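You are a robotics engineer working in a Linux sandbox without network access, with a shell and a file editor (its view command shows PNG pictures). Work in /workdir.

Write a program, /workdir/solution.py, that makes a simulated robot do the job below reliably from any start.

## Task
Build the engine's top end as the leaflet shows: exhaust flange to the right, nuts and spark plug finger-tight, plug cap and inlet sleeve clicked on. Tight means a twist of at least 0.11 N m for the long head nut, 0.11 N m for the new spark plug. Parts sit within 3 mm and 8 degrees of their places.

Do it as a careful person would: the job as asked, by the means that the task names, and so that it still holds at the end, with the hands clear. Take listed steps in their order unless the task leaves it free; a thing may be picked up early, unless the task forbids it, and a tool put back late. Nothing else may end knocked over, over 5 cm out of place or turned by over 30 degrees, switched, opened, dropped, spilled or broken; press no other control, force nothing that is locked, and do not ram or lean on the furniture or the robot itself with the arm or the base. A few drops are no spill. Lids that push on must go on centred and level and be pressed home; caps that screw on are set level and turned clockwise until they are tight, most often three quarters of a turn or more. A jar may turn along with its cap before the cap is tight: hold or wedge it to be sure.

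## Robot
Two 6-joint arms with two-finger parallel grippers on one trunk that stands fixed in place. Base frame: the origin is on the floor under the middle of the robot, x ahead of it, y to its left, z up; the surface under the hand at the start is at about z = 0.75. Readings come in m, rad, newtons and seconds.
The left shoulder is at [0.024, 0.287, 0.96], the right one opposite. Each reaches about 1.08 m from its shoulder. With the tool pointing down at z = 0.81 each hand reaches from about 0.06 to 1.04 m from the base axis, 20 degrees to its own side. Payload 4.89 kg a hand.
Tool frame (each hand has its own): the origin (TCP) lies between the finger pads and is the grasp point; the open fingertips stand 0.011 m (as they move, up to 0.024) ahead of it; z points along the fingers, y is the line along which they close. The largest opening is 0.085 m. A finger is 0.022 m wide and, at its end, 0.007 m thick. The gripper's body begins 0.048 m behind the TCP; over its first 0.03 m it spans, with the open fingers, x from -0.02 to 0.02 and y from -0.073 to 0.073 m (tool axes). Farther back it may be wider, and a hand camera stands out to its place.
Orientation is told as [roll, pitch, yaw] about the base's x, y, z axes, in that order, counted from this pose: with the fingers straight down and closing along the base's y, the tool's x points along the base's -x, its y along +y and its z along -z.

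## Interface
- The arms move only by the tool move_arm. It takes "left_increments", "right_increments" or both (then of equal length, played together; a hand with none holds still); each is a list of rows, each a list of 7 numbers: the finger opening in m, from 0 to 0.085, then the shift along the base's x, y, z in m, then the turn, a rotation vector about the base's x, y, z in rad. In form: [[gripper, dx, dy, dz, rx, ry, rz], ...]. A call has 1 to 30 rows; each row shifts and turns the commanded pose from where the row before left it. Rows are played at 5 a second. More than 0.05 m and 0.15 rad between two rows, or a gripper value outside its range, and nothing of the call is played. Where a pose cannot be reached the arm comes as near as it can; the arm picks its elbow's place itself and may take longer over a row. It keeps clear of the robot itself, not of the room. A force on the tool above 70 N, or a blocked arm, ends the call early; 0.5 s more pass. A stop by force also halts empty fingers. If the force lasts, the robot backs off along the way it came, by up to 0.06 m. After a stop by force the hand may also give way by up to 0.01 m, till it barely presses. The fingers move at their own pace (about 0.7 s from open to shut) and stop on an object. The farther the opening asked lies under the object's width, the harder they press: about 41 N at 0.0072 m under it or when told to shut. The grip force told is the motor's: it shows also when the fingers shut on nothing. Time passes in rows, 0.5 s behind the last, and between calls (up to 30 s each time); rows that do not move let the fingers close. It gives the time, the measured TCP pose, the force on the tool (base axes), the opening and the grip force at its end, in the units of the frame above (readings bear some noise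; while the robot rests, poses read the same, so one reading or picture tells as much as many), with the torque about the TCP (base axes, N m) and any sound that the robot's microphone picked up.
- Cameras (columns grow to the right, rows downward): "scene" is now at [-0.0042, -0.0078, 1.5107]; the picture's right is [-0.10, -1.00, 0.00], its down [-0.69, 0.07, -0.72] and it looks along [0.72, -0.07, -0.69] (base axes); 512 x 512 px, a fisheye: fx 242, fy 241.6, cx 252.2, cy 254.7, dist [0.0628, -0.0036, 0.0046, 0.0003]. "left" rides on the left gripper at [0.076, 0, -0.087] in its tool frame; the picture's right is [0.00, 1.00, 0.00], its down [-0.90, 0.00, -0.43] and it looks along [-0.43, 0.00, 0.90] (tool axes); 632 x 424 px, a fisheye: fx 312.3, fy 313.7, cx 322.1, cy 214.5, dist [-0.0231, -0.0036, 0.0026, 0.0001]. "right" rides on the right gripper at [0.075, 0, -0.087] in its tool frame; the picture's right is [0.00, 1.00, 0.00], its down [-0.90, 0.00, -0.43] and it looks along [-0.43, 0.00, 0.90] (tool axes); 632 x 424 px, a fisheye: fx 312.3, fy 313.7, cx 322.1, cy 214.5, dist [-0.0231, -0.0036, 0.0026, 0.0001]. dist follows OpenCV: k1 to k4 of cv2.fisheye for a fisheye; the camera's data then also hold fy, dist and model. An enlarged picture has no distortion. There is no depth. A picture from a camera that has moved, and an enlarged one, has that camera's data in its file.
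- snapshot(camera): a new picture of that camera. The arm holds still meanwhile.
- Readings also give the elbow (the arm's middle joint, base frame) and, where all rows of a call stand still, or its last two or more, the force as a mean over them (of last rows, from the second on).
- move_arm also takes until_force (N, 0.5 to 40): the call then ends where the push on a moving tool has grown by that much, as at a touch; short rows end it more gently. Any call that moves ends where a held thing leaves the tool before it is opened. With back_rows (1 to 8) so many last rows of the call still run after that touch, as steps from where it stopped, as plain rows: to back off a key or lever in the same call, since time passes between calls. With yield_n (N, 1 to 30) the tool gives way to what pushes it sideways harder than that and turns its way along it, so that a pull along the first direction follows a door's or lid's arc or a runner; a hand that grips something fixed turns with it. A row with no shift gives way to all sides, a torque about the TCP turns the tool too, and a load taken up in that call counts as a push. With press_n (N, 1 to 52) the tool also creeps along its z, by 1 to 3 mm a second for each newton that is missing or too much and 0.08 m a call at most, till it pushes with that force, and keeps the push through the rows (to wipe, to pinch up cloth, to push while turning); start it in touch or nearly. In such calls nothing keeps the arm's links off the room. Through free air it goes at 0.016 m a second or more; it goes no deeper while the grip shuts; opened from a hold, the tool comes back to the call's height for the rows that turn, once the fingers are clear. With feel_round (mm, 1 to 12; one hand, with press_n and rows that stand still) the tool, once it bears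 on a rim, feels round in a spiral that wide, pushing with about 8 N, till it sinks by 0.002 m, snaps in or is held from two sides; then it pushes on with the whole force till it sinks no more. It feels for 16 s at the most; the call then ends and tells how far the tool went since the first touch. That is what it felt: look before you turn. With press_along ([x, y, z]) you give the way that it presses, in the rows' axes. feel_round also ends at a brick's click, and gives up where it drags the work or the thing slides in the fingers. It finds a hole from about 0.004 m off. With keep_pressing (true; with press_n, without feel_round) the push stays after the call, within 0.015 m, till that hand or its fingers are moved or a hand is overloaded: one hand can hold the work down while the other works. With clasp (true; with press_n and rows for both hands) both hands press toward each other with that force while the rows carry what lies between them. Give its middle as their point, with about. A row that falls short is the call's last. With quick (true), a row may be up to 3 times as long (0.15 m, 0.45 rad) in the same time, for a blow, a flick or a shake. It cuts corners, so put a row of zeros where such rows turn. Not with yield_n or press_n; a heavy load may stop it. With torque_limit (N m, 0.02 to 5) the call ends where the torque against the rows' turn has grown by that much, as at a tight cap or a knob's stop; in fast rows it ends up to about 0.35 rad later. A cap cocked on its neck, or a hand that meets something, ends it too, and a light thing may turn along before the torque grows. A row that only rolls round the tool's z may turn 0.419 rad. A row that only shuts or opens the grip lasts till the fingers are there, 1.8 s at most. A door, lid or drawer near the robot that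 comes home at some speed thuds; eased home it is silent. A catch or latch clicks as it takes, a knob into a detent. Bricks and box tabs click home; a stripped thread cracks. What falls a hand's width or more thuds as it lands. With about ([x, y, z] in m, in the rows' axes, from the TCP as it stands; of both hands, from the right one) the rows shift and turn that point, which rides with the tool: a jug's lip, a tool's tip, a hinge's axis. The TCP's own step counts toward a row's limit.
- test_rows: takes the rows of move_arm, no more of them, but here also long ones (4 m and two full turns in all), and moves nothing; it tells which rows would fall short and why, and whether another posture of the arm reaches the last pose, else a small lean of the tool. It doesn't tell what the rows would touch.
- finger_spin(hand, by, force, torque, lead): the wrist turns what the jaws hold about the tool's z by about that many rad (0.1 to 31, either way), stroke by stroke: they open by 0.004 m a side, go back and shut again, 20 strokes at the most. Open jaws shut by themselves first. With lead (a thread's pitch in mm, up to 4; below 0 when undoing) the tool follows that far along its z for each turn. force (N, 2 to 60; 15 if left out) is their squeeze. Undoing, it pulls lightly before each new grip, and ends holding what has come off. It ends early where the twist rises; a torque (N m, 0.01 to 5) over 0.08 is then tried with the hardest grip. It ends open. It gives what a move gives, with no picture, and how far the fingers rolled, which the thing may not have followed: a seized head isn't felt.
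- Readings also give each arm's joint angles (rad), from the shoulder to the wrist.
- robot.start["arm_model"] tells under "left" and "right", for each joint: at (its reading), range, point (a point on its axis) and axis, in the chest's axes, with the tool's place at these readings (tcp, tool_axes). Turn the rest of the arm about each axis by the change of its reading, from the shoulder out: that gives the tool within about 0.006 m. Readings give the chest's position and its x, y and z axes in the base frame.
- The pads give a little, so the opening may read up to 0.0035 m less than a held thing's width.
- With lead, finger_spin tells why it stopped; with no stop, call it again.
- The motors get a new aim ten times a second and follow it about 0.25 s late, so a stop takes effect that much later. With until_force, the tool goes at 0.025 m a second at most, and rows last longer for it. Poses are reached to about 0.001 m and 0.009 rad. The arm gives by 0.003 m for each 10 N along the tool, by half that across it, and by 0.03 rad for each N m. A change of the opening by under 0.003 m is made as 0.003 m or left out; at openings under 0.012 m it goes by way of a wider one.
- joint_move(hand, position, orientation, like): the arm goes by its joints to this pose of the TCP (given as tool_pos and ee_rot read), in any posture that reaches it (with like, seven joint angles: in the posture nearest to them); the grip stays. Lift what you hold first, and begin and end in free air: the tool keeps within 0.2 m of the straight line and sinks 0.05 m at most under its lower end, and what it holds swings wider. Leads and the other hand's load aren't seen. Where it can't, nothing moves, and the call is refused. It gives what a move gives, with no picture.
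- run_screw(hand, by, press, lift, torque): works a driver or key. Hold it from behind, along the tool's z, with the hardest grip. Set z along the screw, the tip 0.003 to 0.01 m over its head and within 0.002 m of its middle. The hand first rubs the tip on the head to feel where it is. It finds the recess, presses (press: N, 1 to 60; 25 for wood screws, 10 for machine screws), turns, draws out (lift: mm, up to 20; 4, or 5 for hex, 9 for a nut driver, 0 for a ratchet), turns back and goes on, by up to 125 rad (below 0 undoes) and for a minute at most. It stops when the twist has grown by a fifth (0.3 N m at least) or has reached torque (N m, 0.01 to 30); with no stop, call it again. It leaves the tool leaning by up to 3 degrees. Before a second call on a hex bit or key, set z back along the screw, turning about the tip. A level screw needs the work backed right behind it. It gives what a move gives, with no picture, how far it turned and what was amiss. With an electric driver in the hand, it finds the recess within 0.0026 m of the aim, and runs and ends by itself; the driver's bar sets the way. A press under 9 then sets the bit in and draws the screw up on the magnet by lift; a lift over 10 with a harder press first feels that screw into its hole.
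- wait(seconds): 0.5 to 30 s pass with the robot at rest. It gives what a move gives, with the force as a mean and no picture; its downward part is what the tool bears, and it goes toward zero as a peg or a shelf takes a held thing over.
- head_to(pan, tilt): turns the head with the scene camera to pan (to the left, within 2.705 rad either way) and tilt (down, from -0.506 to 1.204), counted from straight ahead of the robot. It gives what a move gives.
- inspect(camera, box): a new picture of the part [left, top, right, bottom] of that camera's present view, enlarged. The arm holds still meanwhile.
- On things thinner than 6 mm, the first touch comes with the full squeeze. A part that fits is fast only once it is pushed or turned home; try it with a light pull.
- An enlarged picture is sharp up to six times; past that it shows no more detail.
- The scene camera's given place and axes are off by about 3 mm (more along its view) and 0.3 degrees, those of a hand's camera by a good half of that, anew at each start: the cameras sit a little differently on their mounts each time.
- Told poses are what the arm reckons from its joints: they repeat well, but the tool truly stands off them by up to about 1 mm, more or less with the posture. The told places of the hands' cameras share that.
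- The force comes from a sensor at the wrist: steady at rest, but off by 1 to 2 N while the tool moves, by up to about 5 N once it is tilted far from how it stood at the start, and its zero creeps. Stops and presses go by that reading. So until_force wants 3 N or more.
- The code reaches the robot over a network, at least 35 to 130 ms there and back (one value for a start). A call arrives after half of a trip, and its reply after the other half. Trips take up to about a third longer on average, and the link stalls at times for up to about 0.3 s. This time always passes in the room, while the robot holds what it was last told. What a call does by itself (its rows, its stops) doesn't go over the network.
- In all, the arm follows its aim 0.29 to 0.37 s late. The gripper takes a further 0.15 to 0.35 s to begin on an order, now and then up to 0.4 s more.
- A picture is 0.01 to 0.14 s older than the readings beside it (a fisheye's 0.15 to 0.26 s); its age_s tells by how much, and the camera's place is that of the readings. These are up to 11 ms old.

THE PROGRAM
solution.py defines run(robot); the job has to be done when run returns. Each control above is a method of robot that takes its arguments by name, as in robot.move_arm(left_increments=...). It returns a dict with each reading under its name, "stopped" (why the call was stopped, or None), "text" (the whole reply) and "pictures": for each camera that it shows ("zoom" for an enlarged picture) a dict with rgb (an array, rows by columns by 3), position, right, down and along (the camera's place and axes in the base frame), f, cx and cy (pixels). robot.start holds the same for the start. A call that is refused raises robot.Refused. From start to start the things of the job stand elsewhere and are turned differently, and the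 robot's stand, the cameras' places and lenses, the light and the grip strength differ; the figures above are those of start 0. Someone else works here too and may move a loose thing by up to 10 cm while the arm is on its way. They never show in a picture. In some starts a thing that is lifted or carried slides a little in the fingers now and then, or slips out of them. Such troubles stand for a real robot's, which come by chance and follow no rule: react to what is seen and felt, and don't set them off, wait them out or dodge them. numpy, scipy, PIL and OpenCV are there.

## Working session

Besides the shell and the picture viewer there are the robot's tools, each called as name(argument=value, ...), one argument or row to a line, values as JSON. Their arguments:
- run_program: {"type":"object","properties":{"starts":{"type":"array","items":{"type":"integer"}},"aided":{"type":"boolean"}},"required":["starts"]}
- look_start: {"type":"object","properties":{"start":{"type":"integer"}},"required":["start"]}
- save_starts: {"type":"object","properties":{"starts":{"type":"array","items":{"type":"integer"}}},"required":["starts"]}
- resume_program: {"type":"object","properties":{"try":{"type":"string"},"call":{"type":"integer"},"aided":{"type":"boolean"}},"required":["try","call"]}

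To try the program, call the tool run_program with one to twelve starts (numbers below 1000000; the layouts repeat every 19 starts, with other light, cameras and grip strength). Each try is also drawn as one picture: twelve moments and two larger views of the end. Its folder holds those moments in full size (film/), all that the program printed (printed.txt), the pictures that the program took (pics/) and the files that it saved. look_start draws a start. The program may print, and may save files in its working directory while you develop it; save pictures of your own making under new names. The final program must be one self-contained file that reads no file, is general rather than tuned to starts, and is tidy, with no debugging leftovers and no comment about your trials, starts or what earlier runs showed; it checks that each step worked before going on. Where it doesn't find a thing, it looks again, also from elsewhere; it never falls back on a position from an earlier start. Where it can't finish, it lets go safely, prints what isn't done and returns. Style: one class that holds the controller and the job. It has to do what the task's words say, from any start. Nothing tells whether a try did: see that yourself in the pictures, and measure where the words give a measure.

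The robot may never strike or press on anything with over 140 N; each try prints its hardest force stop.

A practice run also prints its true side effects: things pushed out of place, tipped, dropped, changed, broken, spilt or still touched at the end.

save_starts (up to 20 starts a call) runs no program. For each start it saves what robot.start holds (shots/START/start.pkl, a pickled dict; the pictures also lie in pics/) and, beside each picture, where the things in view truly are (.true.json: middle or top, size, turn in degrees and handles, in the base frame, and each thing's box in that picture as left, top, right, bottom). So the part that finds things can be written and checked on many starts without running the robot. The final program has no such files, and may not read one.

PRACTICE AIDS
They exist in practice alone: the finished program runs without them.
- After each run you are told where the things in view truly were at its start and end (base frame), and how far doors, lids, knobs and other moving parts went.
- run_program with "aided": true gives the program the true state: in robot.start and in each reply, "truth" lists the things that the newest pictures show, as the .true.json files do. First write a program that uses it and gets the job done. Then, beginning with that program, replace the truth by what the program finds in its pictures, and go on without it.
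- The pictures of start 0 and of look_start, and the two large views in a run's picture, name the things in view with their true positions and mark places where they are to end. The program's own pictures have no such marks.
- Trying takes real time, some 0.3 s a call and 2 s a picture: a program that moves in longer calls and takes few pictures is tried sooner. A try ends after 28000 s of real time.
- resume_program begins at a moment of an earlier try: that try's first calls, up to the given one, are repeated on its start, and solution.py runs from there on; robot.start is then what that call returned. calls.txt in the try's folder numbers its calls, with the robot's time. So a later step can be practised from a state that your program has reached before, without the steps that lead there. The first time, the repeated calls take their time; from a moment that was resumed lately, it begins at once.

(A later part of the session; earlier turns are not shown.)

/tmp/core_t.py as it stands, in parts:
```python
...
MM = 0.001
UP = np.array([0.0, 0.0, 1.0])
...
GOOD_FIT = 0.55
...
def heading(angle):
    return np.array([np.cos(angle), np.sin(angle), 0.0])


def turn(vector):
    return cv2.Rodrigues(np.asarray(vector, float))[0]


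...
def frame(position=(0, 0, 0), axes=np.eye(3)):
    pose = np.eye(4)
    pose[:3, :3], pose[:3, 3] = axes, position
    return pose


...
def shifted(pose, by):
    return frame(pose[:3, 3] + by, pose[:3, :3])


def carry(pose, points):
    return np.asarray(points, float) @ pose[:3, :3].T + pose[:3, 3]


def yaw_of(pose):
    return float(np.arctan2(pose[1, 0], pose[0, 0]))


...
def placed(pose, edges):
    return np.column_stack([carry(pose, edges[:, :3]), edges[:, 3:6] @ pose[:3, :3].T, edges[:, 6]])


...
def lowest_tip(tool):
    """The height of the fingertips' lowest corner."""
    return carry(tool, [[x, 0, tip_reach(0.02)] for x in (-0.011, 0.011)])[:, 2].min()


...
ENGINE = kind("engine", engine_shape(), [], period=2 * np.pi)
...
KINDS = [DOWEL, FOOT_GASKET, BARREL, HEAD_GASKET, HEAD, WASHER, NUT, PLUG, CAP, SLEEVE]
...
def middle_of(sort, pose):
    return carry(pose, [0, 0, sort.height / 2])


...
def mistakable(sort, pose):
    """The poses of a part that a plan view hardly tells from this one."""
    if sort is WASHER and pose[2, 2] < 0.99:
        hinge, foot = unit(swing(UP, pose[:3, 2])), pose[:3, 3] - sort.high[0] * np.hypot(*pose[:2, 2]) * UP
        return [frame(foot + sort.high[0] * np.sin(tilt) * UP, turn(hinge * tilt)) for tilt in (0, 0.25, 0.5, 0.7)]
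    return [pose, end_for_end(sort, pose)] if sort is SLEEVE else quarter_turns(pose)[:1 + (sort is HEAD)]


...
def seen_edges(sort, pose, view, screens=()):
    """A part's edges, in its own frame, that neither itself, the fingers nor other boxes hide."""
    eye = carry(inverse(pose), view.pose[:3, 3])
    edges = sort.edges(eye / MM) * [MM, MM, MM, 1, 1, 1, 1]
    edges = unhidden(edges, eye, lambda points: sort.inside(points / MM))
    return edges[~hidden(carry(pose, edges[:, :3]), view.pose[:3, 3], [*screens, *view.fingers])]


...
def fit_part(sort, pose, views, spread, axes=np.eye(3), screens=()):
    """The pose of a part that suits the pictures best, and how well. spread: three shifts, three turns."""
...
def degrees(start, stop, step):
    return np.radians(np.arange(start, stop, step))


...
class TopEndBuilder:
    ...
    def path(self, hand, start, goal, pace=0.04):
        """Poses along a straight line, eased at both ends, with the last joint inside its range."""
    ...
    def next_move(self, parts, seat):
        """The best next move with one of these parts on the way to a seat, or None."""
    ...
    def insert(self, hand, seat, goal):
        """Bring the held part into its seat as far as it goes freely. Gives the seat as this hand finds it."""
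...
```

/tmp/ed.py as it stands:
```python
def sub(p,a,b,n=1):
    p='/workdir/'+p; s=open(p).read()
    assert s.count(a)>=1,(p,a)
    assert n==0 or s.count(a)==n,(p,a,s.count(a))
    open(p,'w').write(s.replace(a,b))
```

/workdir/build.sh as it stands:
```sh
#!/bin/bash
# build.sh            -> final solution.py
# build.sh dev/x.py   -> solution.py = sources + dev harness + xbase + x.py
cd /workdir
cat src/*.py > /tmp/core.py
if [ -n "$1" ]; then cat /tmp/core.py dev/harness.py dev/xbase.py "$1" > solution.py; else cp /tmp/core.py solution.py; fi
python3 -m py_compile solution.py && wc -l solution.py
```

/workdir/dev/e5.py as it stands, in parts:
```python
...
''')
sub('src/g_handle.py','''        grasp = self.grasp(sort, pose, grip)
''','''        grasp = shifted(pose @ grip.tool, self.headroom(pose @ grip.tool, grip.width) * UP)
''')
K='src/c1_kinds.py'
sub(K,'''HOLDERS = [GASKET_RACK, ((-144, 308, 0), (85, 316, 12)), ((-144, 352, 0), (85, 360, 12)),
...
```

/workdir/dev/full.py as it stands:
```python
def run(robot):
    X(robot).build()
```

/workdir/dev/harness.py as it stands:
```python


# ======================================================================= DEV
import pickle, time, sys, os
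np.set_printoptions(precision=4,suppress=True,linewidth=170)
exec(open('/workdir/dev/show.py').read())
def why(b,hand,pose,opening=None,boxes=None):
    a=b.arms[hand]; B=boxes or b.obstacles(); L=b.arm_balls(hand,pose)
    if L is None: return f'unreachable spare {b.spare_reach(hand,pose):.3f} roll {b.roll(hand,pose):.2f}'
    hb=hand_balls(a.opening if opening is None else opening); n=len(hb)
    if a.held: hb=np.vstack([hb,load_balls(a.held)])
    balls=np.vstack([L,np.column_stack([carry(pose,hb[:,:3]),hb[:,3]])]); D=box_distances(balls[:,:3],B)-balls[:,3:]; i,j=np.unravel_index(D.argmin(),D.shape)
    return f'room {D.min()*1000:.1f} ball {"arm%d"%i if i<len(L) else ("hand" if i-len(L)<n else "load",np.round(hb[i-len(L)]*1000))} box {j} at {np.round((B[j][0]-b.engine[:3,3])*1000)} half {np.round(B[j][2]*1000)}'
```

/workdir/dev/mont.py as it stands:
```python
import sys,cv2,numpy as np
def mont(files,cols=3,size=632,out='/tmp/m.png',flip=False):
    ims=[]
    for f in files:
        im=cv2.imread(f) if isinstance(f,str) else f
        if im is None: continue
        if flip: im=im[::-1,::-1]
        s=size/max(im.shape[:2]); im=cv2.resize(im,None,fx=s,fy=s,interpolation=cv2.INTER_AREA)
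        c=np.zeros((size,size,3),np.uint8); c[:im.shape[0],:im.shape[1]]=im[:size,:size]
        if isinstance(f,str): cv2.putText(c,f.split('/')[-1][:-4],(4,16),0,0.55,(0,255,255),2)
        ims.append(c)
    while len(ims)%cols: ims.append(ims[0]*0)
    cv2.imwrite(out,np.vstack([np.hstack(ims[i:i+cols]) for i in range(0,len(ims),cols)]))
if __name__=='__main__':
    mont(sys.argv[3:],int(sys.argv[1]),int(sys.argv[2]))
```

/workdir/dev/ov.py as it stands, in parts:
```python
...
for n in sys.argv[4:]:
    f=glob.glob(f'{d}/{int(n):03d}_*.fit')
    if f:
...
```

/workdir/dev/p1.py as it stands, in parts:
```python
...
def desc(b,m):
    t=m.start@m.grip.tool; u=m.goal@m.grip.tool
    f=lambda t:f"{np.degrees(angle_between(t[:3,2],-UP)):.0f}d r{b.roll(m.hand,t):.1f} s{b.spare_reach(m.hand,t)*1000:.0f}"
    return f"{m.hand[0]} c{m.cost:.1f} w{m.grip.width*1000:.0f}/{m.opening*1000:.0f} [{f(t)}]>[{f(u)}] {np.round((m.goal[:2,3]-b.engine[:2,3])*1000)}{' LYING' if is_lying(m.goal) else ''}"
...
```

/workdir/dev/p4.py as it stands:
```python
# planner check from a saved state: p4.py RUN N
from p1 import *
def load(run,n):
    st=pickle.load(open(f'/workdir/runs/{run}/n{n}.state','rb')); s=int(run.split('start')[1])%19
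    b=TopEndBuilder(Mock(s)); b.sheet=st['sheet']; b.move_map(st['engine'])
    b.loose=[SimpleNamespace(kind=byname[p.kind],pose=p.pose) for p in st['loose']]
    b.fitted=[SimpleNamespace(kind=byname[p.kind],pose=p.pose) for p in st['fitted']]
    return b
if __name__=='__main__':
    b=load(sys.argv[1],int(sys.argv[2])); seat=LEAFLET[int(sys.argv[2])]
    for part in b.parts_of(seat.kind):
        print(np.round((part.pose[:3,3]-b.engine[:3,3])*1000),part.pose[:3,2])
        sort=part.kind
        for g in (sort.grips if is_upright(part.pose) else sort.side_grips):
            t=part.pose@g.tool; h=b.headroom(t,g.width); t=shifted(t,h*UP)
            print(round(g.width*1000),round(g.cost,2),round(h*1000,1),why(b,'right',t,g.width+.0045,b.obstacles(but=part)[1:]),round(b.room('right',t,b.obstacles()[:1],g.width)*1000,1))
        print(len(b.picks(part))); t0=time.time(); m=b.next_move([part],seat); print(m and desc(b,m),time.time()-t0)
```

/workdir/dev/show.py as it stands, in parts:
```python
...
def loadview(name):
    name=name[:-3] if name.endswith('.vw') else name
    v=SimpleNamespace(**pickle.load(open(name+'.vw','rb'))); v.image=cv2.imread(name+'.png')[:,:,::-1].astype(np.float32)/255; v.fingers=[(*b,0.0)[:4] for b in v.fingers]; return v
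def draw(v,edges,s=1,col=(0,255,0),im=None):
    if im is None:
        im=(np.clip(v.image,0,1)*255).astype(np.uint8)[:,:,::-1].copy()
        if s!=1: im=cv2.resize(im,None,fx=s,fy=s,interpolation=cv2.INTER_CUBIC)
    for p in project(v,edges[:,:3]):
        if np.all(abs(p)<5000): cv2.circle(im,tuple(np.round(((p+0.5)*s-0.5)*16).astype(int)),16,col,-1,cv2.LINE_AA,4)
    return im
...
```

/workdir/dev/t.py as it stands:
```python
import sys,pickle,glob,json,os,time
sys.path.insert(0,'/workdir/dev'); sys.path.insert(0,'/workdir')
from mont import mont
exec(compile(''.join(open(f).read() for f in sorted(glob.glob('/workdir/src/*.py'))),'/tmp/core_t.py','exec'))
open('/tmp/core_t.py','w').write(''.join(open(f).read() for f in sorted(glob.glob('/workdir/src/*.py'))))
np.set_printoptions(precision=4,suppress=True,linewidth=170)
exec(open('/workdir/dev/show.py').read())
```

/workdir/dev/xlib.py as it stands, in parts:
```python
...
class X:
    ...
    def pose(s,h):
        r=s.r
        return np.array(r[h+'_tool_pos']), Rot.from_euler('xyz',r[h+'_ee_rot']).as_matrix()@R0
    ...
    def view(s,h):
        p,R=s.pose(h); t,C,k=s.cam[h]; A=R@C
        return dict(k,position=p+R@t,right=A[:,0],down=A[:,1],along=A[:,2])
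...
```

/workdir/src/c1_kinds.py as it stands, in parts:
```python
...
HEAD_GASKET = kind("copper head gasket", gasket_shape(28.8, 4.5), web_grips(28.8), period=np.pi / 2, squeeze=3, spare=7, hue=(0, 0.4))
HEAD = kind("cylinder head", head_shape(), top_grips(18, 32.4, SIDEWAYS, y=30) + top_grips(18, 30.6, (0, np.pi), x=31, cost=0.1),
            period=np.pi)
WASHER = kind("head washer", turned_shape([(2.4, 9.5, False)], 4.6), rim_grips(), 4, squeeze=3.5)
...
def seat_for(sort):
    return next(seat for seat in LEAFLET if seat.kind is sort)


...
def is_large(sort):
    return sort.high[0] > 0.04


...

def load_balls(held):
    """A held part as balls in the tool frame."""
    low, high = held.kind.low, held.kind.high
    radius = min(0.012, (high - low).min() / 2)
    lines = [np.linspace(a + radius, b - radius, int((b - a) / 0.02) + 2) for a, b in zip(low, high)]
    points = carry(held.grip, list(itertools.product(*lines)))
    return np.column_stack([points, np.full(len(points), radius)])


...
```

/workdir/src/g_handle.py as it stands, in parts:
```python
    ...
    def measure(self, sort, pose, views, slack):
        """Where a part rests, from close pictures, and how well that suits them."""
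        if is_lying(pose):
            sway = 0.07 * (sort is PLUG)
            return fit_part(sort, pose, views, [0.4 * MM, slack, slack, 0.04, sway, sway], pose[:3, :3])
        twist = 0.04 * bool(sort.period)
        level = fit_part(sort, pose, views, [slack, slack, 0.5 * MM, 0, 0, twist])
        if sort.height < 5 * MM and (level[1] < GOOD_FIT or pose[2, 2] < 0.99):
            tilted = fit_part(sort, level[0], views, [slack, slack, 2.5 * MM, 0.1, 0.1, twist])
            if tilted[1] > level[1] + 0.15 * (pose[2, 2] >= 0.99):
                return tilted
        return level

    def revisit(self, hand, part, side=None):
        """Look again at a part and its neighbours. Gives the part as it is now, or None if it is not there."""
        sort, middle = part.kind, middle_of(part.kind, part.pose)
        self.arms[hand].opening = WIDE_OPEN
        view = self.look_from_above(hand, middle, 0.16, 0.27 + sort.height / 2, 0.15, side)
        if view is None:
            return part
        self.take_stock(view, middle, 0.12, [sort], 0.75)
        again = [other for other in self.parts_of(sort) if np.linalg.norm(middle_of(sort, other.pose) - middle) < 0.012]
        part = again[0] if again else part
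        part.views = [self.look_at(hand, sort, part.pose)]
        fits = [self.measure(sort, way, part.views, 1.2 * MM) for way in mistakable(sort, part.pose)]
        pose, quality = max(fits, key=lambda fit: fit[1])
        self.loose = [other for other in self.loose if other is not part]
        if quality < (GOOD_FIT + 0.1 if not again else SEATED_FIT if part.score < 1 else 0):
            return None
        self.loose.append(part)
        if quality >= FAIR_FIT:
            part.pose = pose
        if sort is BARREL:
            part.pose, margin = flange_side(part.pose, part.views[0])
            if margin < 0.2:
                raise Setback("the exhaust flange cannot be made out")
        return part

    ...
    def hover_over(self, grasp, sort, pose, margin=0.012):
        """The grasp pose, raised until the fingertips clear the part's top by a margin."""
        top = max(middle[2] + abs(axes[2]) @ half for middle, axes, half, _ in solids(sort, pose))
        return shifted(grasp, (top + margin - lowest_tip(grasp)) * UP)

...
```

```bash
cd /workdir/dev; cat > d9.py <<'EOF'
# tilted large parts: seeds test
from t import *
by={k.name:k for k in KINDS+[ENGINE]}
def leaning(sort,pose,eye,tilts=(0.15,0.3,0.45),ways=8):
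    top=carry(pose,[0,0,sort.height*0.7]); found=[]
    for tilt,way in itertools.product(tilts,np.arange(ways)*2*np.pi/ways):
        axes=turn(heading(way)*tilt)@pose[:3,:3]
        rise=1.1*sort.high[1]*np.sin(tilt)-sort.height*0.7*(1-np.cos(tilt))
        at=top+(eye-top)*rise/(eye-top)[2]
        found.append(frame(at-axes[:,2]*sort.height*0.7,axes))
    return found
if __name__=='__main__':
    d='/workdir/runs/'+sys.argv[1]; ims=[]
    for n in sys.argv[2:]:
        f=glob.glob(f'{d}/{int(n):03d}_*.fit'); F=pickle.load(open(f[0],'rb')); v=loadview(d+'/'+F['view']); K=by[F['kind']]
        t0=time.time(); res=[]
        for way in mistakable(K,F['start']):
            for p in leaning(K,way,v.pose[:3,3]):
                res.append(fit_part(K,p,[v],[2.5*MM,2.5*MM,3*MM,.07,.07,.05]))
        res.sort(key=lambda r:-r[1]); p,q=res[0]
        p,q=fit_part(K,p,[v],[1.2*MM,1.2*MM,2.5*MM,.05,.05,.04])
        print(n,round(time.time()-t0,1),[round(r[1],2) for r in res[:8]],round(q,2),middle_of(K,p)*1000,p[:3,2],np.degrees(yaw_of(p)))
        im=draw(v,placed(p,seen_edges(K,p,v))); cv2.putText(im,f'{n} {q:.2f}',(4,22),0,.75,(0,255,255),2); ims.append(im)
    mont(ims,4,450)
EOF
python3 d9.py 035_start30 121 125 129 133 137 141 145 123
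```

```text
121 10.8 [0.7, 0.7, 0.7, 0.7, 0.7, 0.69, 0.69, 0.61] 0.7 [839.4859  -0.4086 777.9824] [0.1414 0.167  0.9758] 49.299034841034064
125 11.3 [0.71, 0.71, 0.7, 0.7, 0.7, 0.7, 0.7, 0.62] 0.7 [839.235   -0.393  777.8534] [0.1418 0.1663 0.9758] 49.29981769317715
129 10.5 [0.82, 0.82, 0.82, 0.82, 0.82, 0.82, 0.82, 0.82] 0.82 [838.8041  -0.5278 777.8523] [0.142  0.1676 0.9756] 49.22738496003264
133 11.1 [0.75, 0.74, 0.73, 0.73, 0.73, 0.73, 0.73, 0.73] 0.73 [838.2695   0.9395 777.4533] [0.1433 0.1625 0.9763] 49.2558079018966
137 10.2 [0.69, 0.69, 0.61, 0.61, 0.61, 0.61, 0.61, 0.35] 0.69 [839.5786  -0.4711 778.0653] [0.1416 0.1672 0.9757] 49.29778518650283
141 10.2 [0.8, 0.8, 0.8, 0.8, 0.8, 0.8, 0.8, 0.8] 0.8 [838.8847  -0.4107 777.5366] [0.1427 0.1669 0.9756] 49.2190849457885
145 10.2 [0.8, 0.8, 0.8, 0.8, 0.8, 0.79, 0.79, 0.72] 0.8 [838.0999  -0.5722 778.055 ] [0.1486 0.1739 0.9735] 49.27683864453029
123 6.7 [0.54, 0.36, 0.33, 0.29, 0.26, 0.25, 0.24, 0.23] 0.54 [839.1817  -0.275  777.5135] [0.1452 0.169  0.9749] 139.2965585040843
```

```bash
cd /workdir/dev; ls ../runs/032_start13 | grep -E "^0(4[5-9]|5|6)" | grep fit | tr '\n' ' '; python3 d9.py 032_start13 51 56 61
```

```text
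045_gasket_measure.fit 046_gasket_measure.fit 047_gasket_check_grip.fit 048_engine_engine_in.fit 051_gasket_measure.fit 052_gasket_measure.fit 053_gasket_measure.fit 054_gasket_measure.fit 056_gasket_measure.fit 057_gasket_measure.fit 058_gasket_measure.fit 059_gasket_measure.fit 061_gasket_measure.fit 062_gasket_measure.fit 063_gasket_measure.fit 064_gasket_measure.fit 066_gasket_measure.fit 067_gasket_measure.fit 068_gasket_measure.fit 069_gasket_measure.fit 51 2.7 [0.99, 0.99, 0.99, 0.99, 0.52, 0.34, 0.31, 0.3] 0.99 [835.4115 184.5184 767.8777] [-0.2679 -0.2555  0.9289] 43.51888409809355
56 3.0 [0.99, 0.99, 0.99, 0.49, 0.34, 0.31, 0.3, 0.29] 0.99 [835.4805 184.4695 768.3491] [-0.2681 -0.2552  0.929 ] 43.50815403564955
61 2.9 [1.0, 1.0, 1.0, 0.99, 0.98, 0.42, 0.39, 0.38] 1.0 [834.2372 183.2822 768.1091] [-0.2706 -0.246   0.9307] 41.90461810496598
```

View /tmp/m.png

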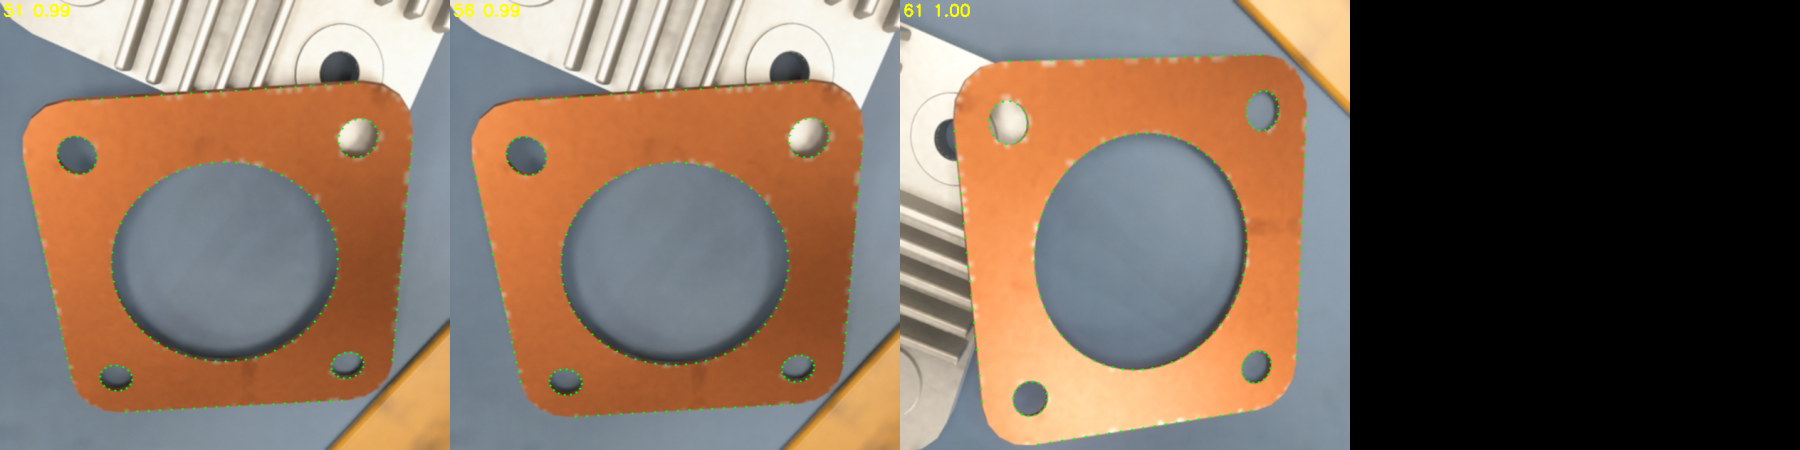

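```bash
cd /workdir/dev; cat > /tmp/e.py <<'EOF'
import sys; sys.path.insert(0,'/workdir/dev')
from ed import sub
sub('src/c1_kinds.py','''def load_balls(held):''','''def leanings(sort, pose, eye):
    """Poses in which a large part, propped on something, would look from an eye much as it does lying level."""
    mark = 0.7 * sort.height
    at = carry(pose, [0, 0, mark])
    for tilt, way, level in itertools.product((0.18, 0.33, 0.48), degrees(0, 360, 45), mistakable(sort, pose)):
        axes = turn(heading(way) * tilt) @ level[:3, :3]
        rise = 1.1 * sort.high[1] * np.sin(tilt) - mark * (1 - np.cos(tilt))
        yield frame(at + (eye - at) * rise / (eye - at)[2] - mark * axes[:, 2], axes)


def load_balls(held):''')
sub('src/g_handle.py','''        if sort.height < 5 * MM and (level[1] < GOOD_FIT or pose[2, 2] < 0.99):''','''        if (sort is WASHER or is_large(sort)) and (level[1] < GOOD_FIT or pose[2, 2] < 0.99):''')
sub('src/g_handle.py','''    def revisit(self, hand, part, side=None):''','''    def make_out(self, sort, pose, view):
        """Like measure, for a part that has only been sighted: it may lie another way round, or lean."""
        fits = [self.measure(sort, way, [view], 1.2 * MM) for way in mistakable(sort, pose)]
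        best = max(fits, key=lambda fit: fit[1])
        for way in leanings(sort, pose, view.pose[:3, 3]) if is_large(sort) and best[1] < GOOD_FIT else []:
            fit = fit_part(sort, way, [view], [2.5 * MM, 2.5 * MM, 3 * MM, 0.07, 0.07, 0.05])
            if fit[1] > max(best[1] + 0.05, GOOD_FIT):
                best = fit
            if best[1] > GOOD_FIT + 0.12:
                break
        return best

    def revisit(self, hand, part, side=None):''')
sub('src/g_handle.py','''        fits = [self.measure(sort, way, part.views, 1.2 * MM) for way in mistakable(sort, part.pose)]
        pose, quality = max(fits, key=lambda fit: fit[1])
''','''        pose, quality = self.make_out(sort, part.pose, part.views[0])
''')
sub('src/g_handle.py','''        return shifted(grasp, (top + margin - lowest_tip(grasp)) * UP)''','''        way = pose[:3, 2] / pose[2, 2] if is_large(sort) else UP
        return shifted(grasp, (top + margin - lowest_tip(grasp)) * way)''')
EOF
python3 /tmp/e.py; cat > p5.py <<'EOF'
from p4 import *
for run,n,k,views in (('035_start30',5,HEAD,(121,129,133,137)),('032_start13',None,HEAD_GASKET,(51,61))):
    d='/workdir/runs/'+run
    if n is None: n=int(sorted(glob.glob(d+'/n*.state'))[-1].split('/n')[-1][:-6])
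    b=load(run,n); seat=seat_for(k)
    for i in views:
        F=pickle.load(open(glob.glob(f'{d}/{i:03d}_*.fit')[0],'rb')); v=loadview(d+'/'+F['view']); t0=time.time()
        p,q=b.make_out(k,F['start'],v); print(i,round(q,2),round(time.time()-t0,1),p[:3,3]-b.engine[:3,3],p[:3,2])
        part=SimpleNamespace(kind=k,pose=p); b.loose=[x for x in b.loose if x.kind is not k]+[part]
        m=b.next_move([part],seat); print('   ',m and desc(b,m))
EOF
python3 p5.py; nproc; cat rep.sh
```

```text
121 0.72 1.6 [0.0632 0.1175 0.0122] [0.1396 0.1637 0.9766]
    l c0.5 w32/41 [14d r-0.4 s83]>[7d r0.5 s55] [0. 0.]
129 0.63 0.8 [0.0625 0.1174 0.0121] [0.1407 0.1686 0.9756]
    l c0.6 w32/41 [6d r1.2 s38]>[7d r0.5 s55] [0. 0.]
133 0.75 1.4 [0.0619 0.1189 0.0118] [0.1431 0.1615 0.9764]
    l c0.5 w32/41 [14d r-0.4 s84]>[7d r0.5 s55] [0. 0.]
137 0.68 2.8 [0.0632 0.1174 0.0125] [0.1412 0.1667 0.9758]
    l c0.5 w32/41 [14d r-0.4 s83]>[7d r0.5 s55] [0. 0.]
51 0.99 1.1 [0.0096 0.155  0.0167] [-0.2673 -0.2553  0.9292]
    l c0.4 w18/27 [22d r0.9 s191]>[0d r0.3 s62] [0. 0.]
61 1.0 1.1 [0.0084 0.1538 0.0167] [-0.2666 -0.2474  0.9315]
    l c0.4 w18/27 [21d r0.9 s192]>[0d r0.3 s62] [0. 0.]
2
#!/bin/bash
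# rep.sh RUNPREFIX : short report of dev runs
for d in /workdir/runs/$1*; do echo "#### $d"; grep -n "Trying\|While\|Stopped\|Not done\|is built\|Traceback\|Error\|TRAVEL\|SEAT.*None" $d/printed.txt | cut -c1-220; grep -c "  pick" $d/printed.txt; done
```

```bash
cd /workdir; ./build.sh dev/full.py
```

```text
2029 solution.py
```

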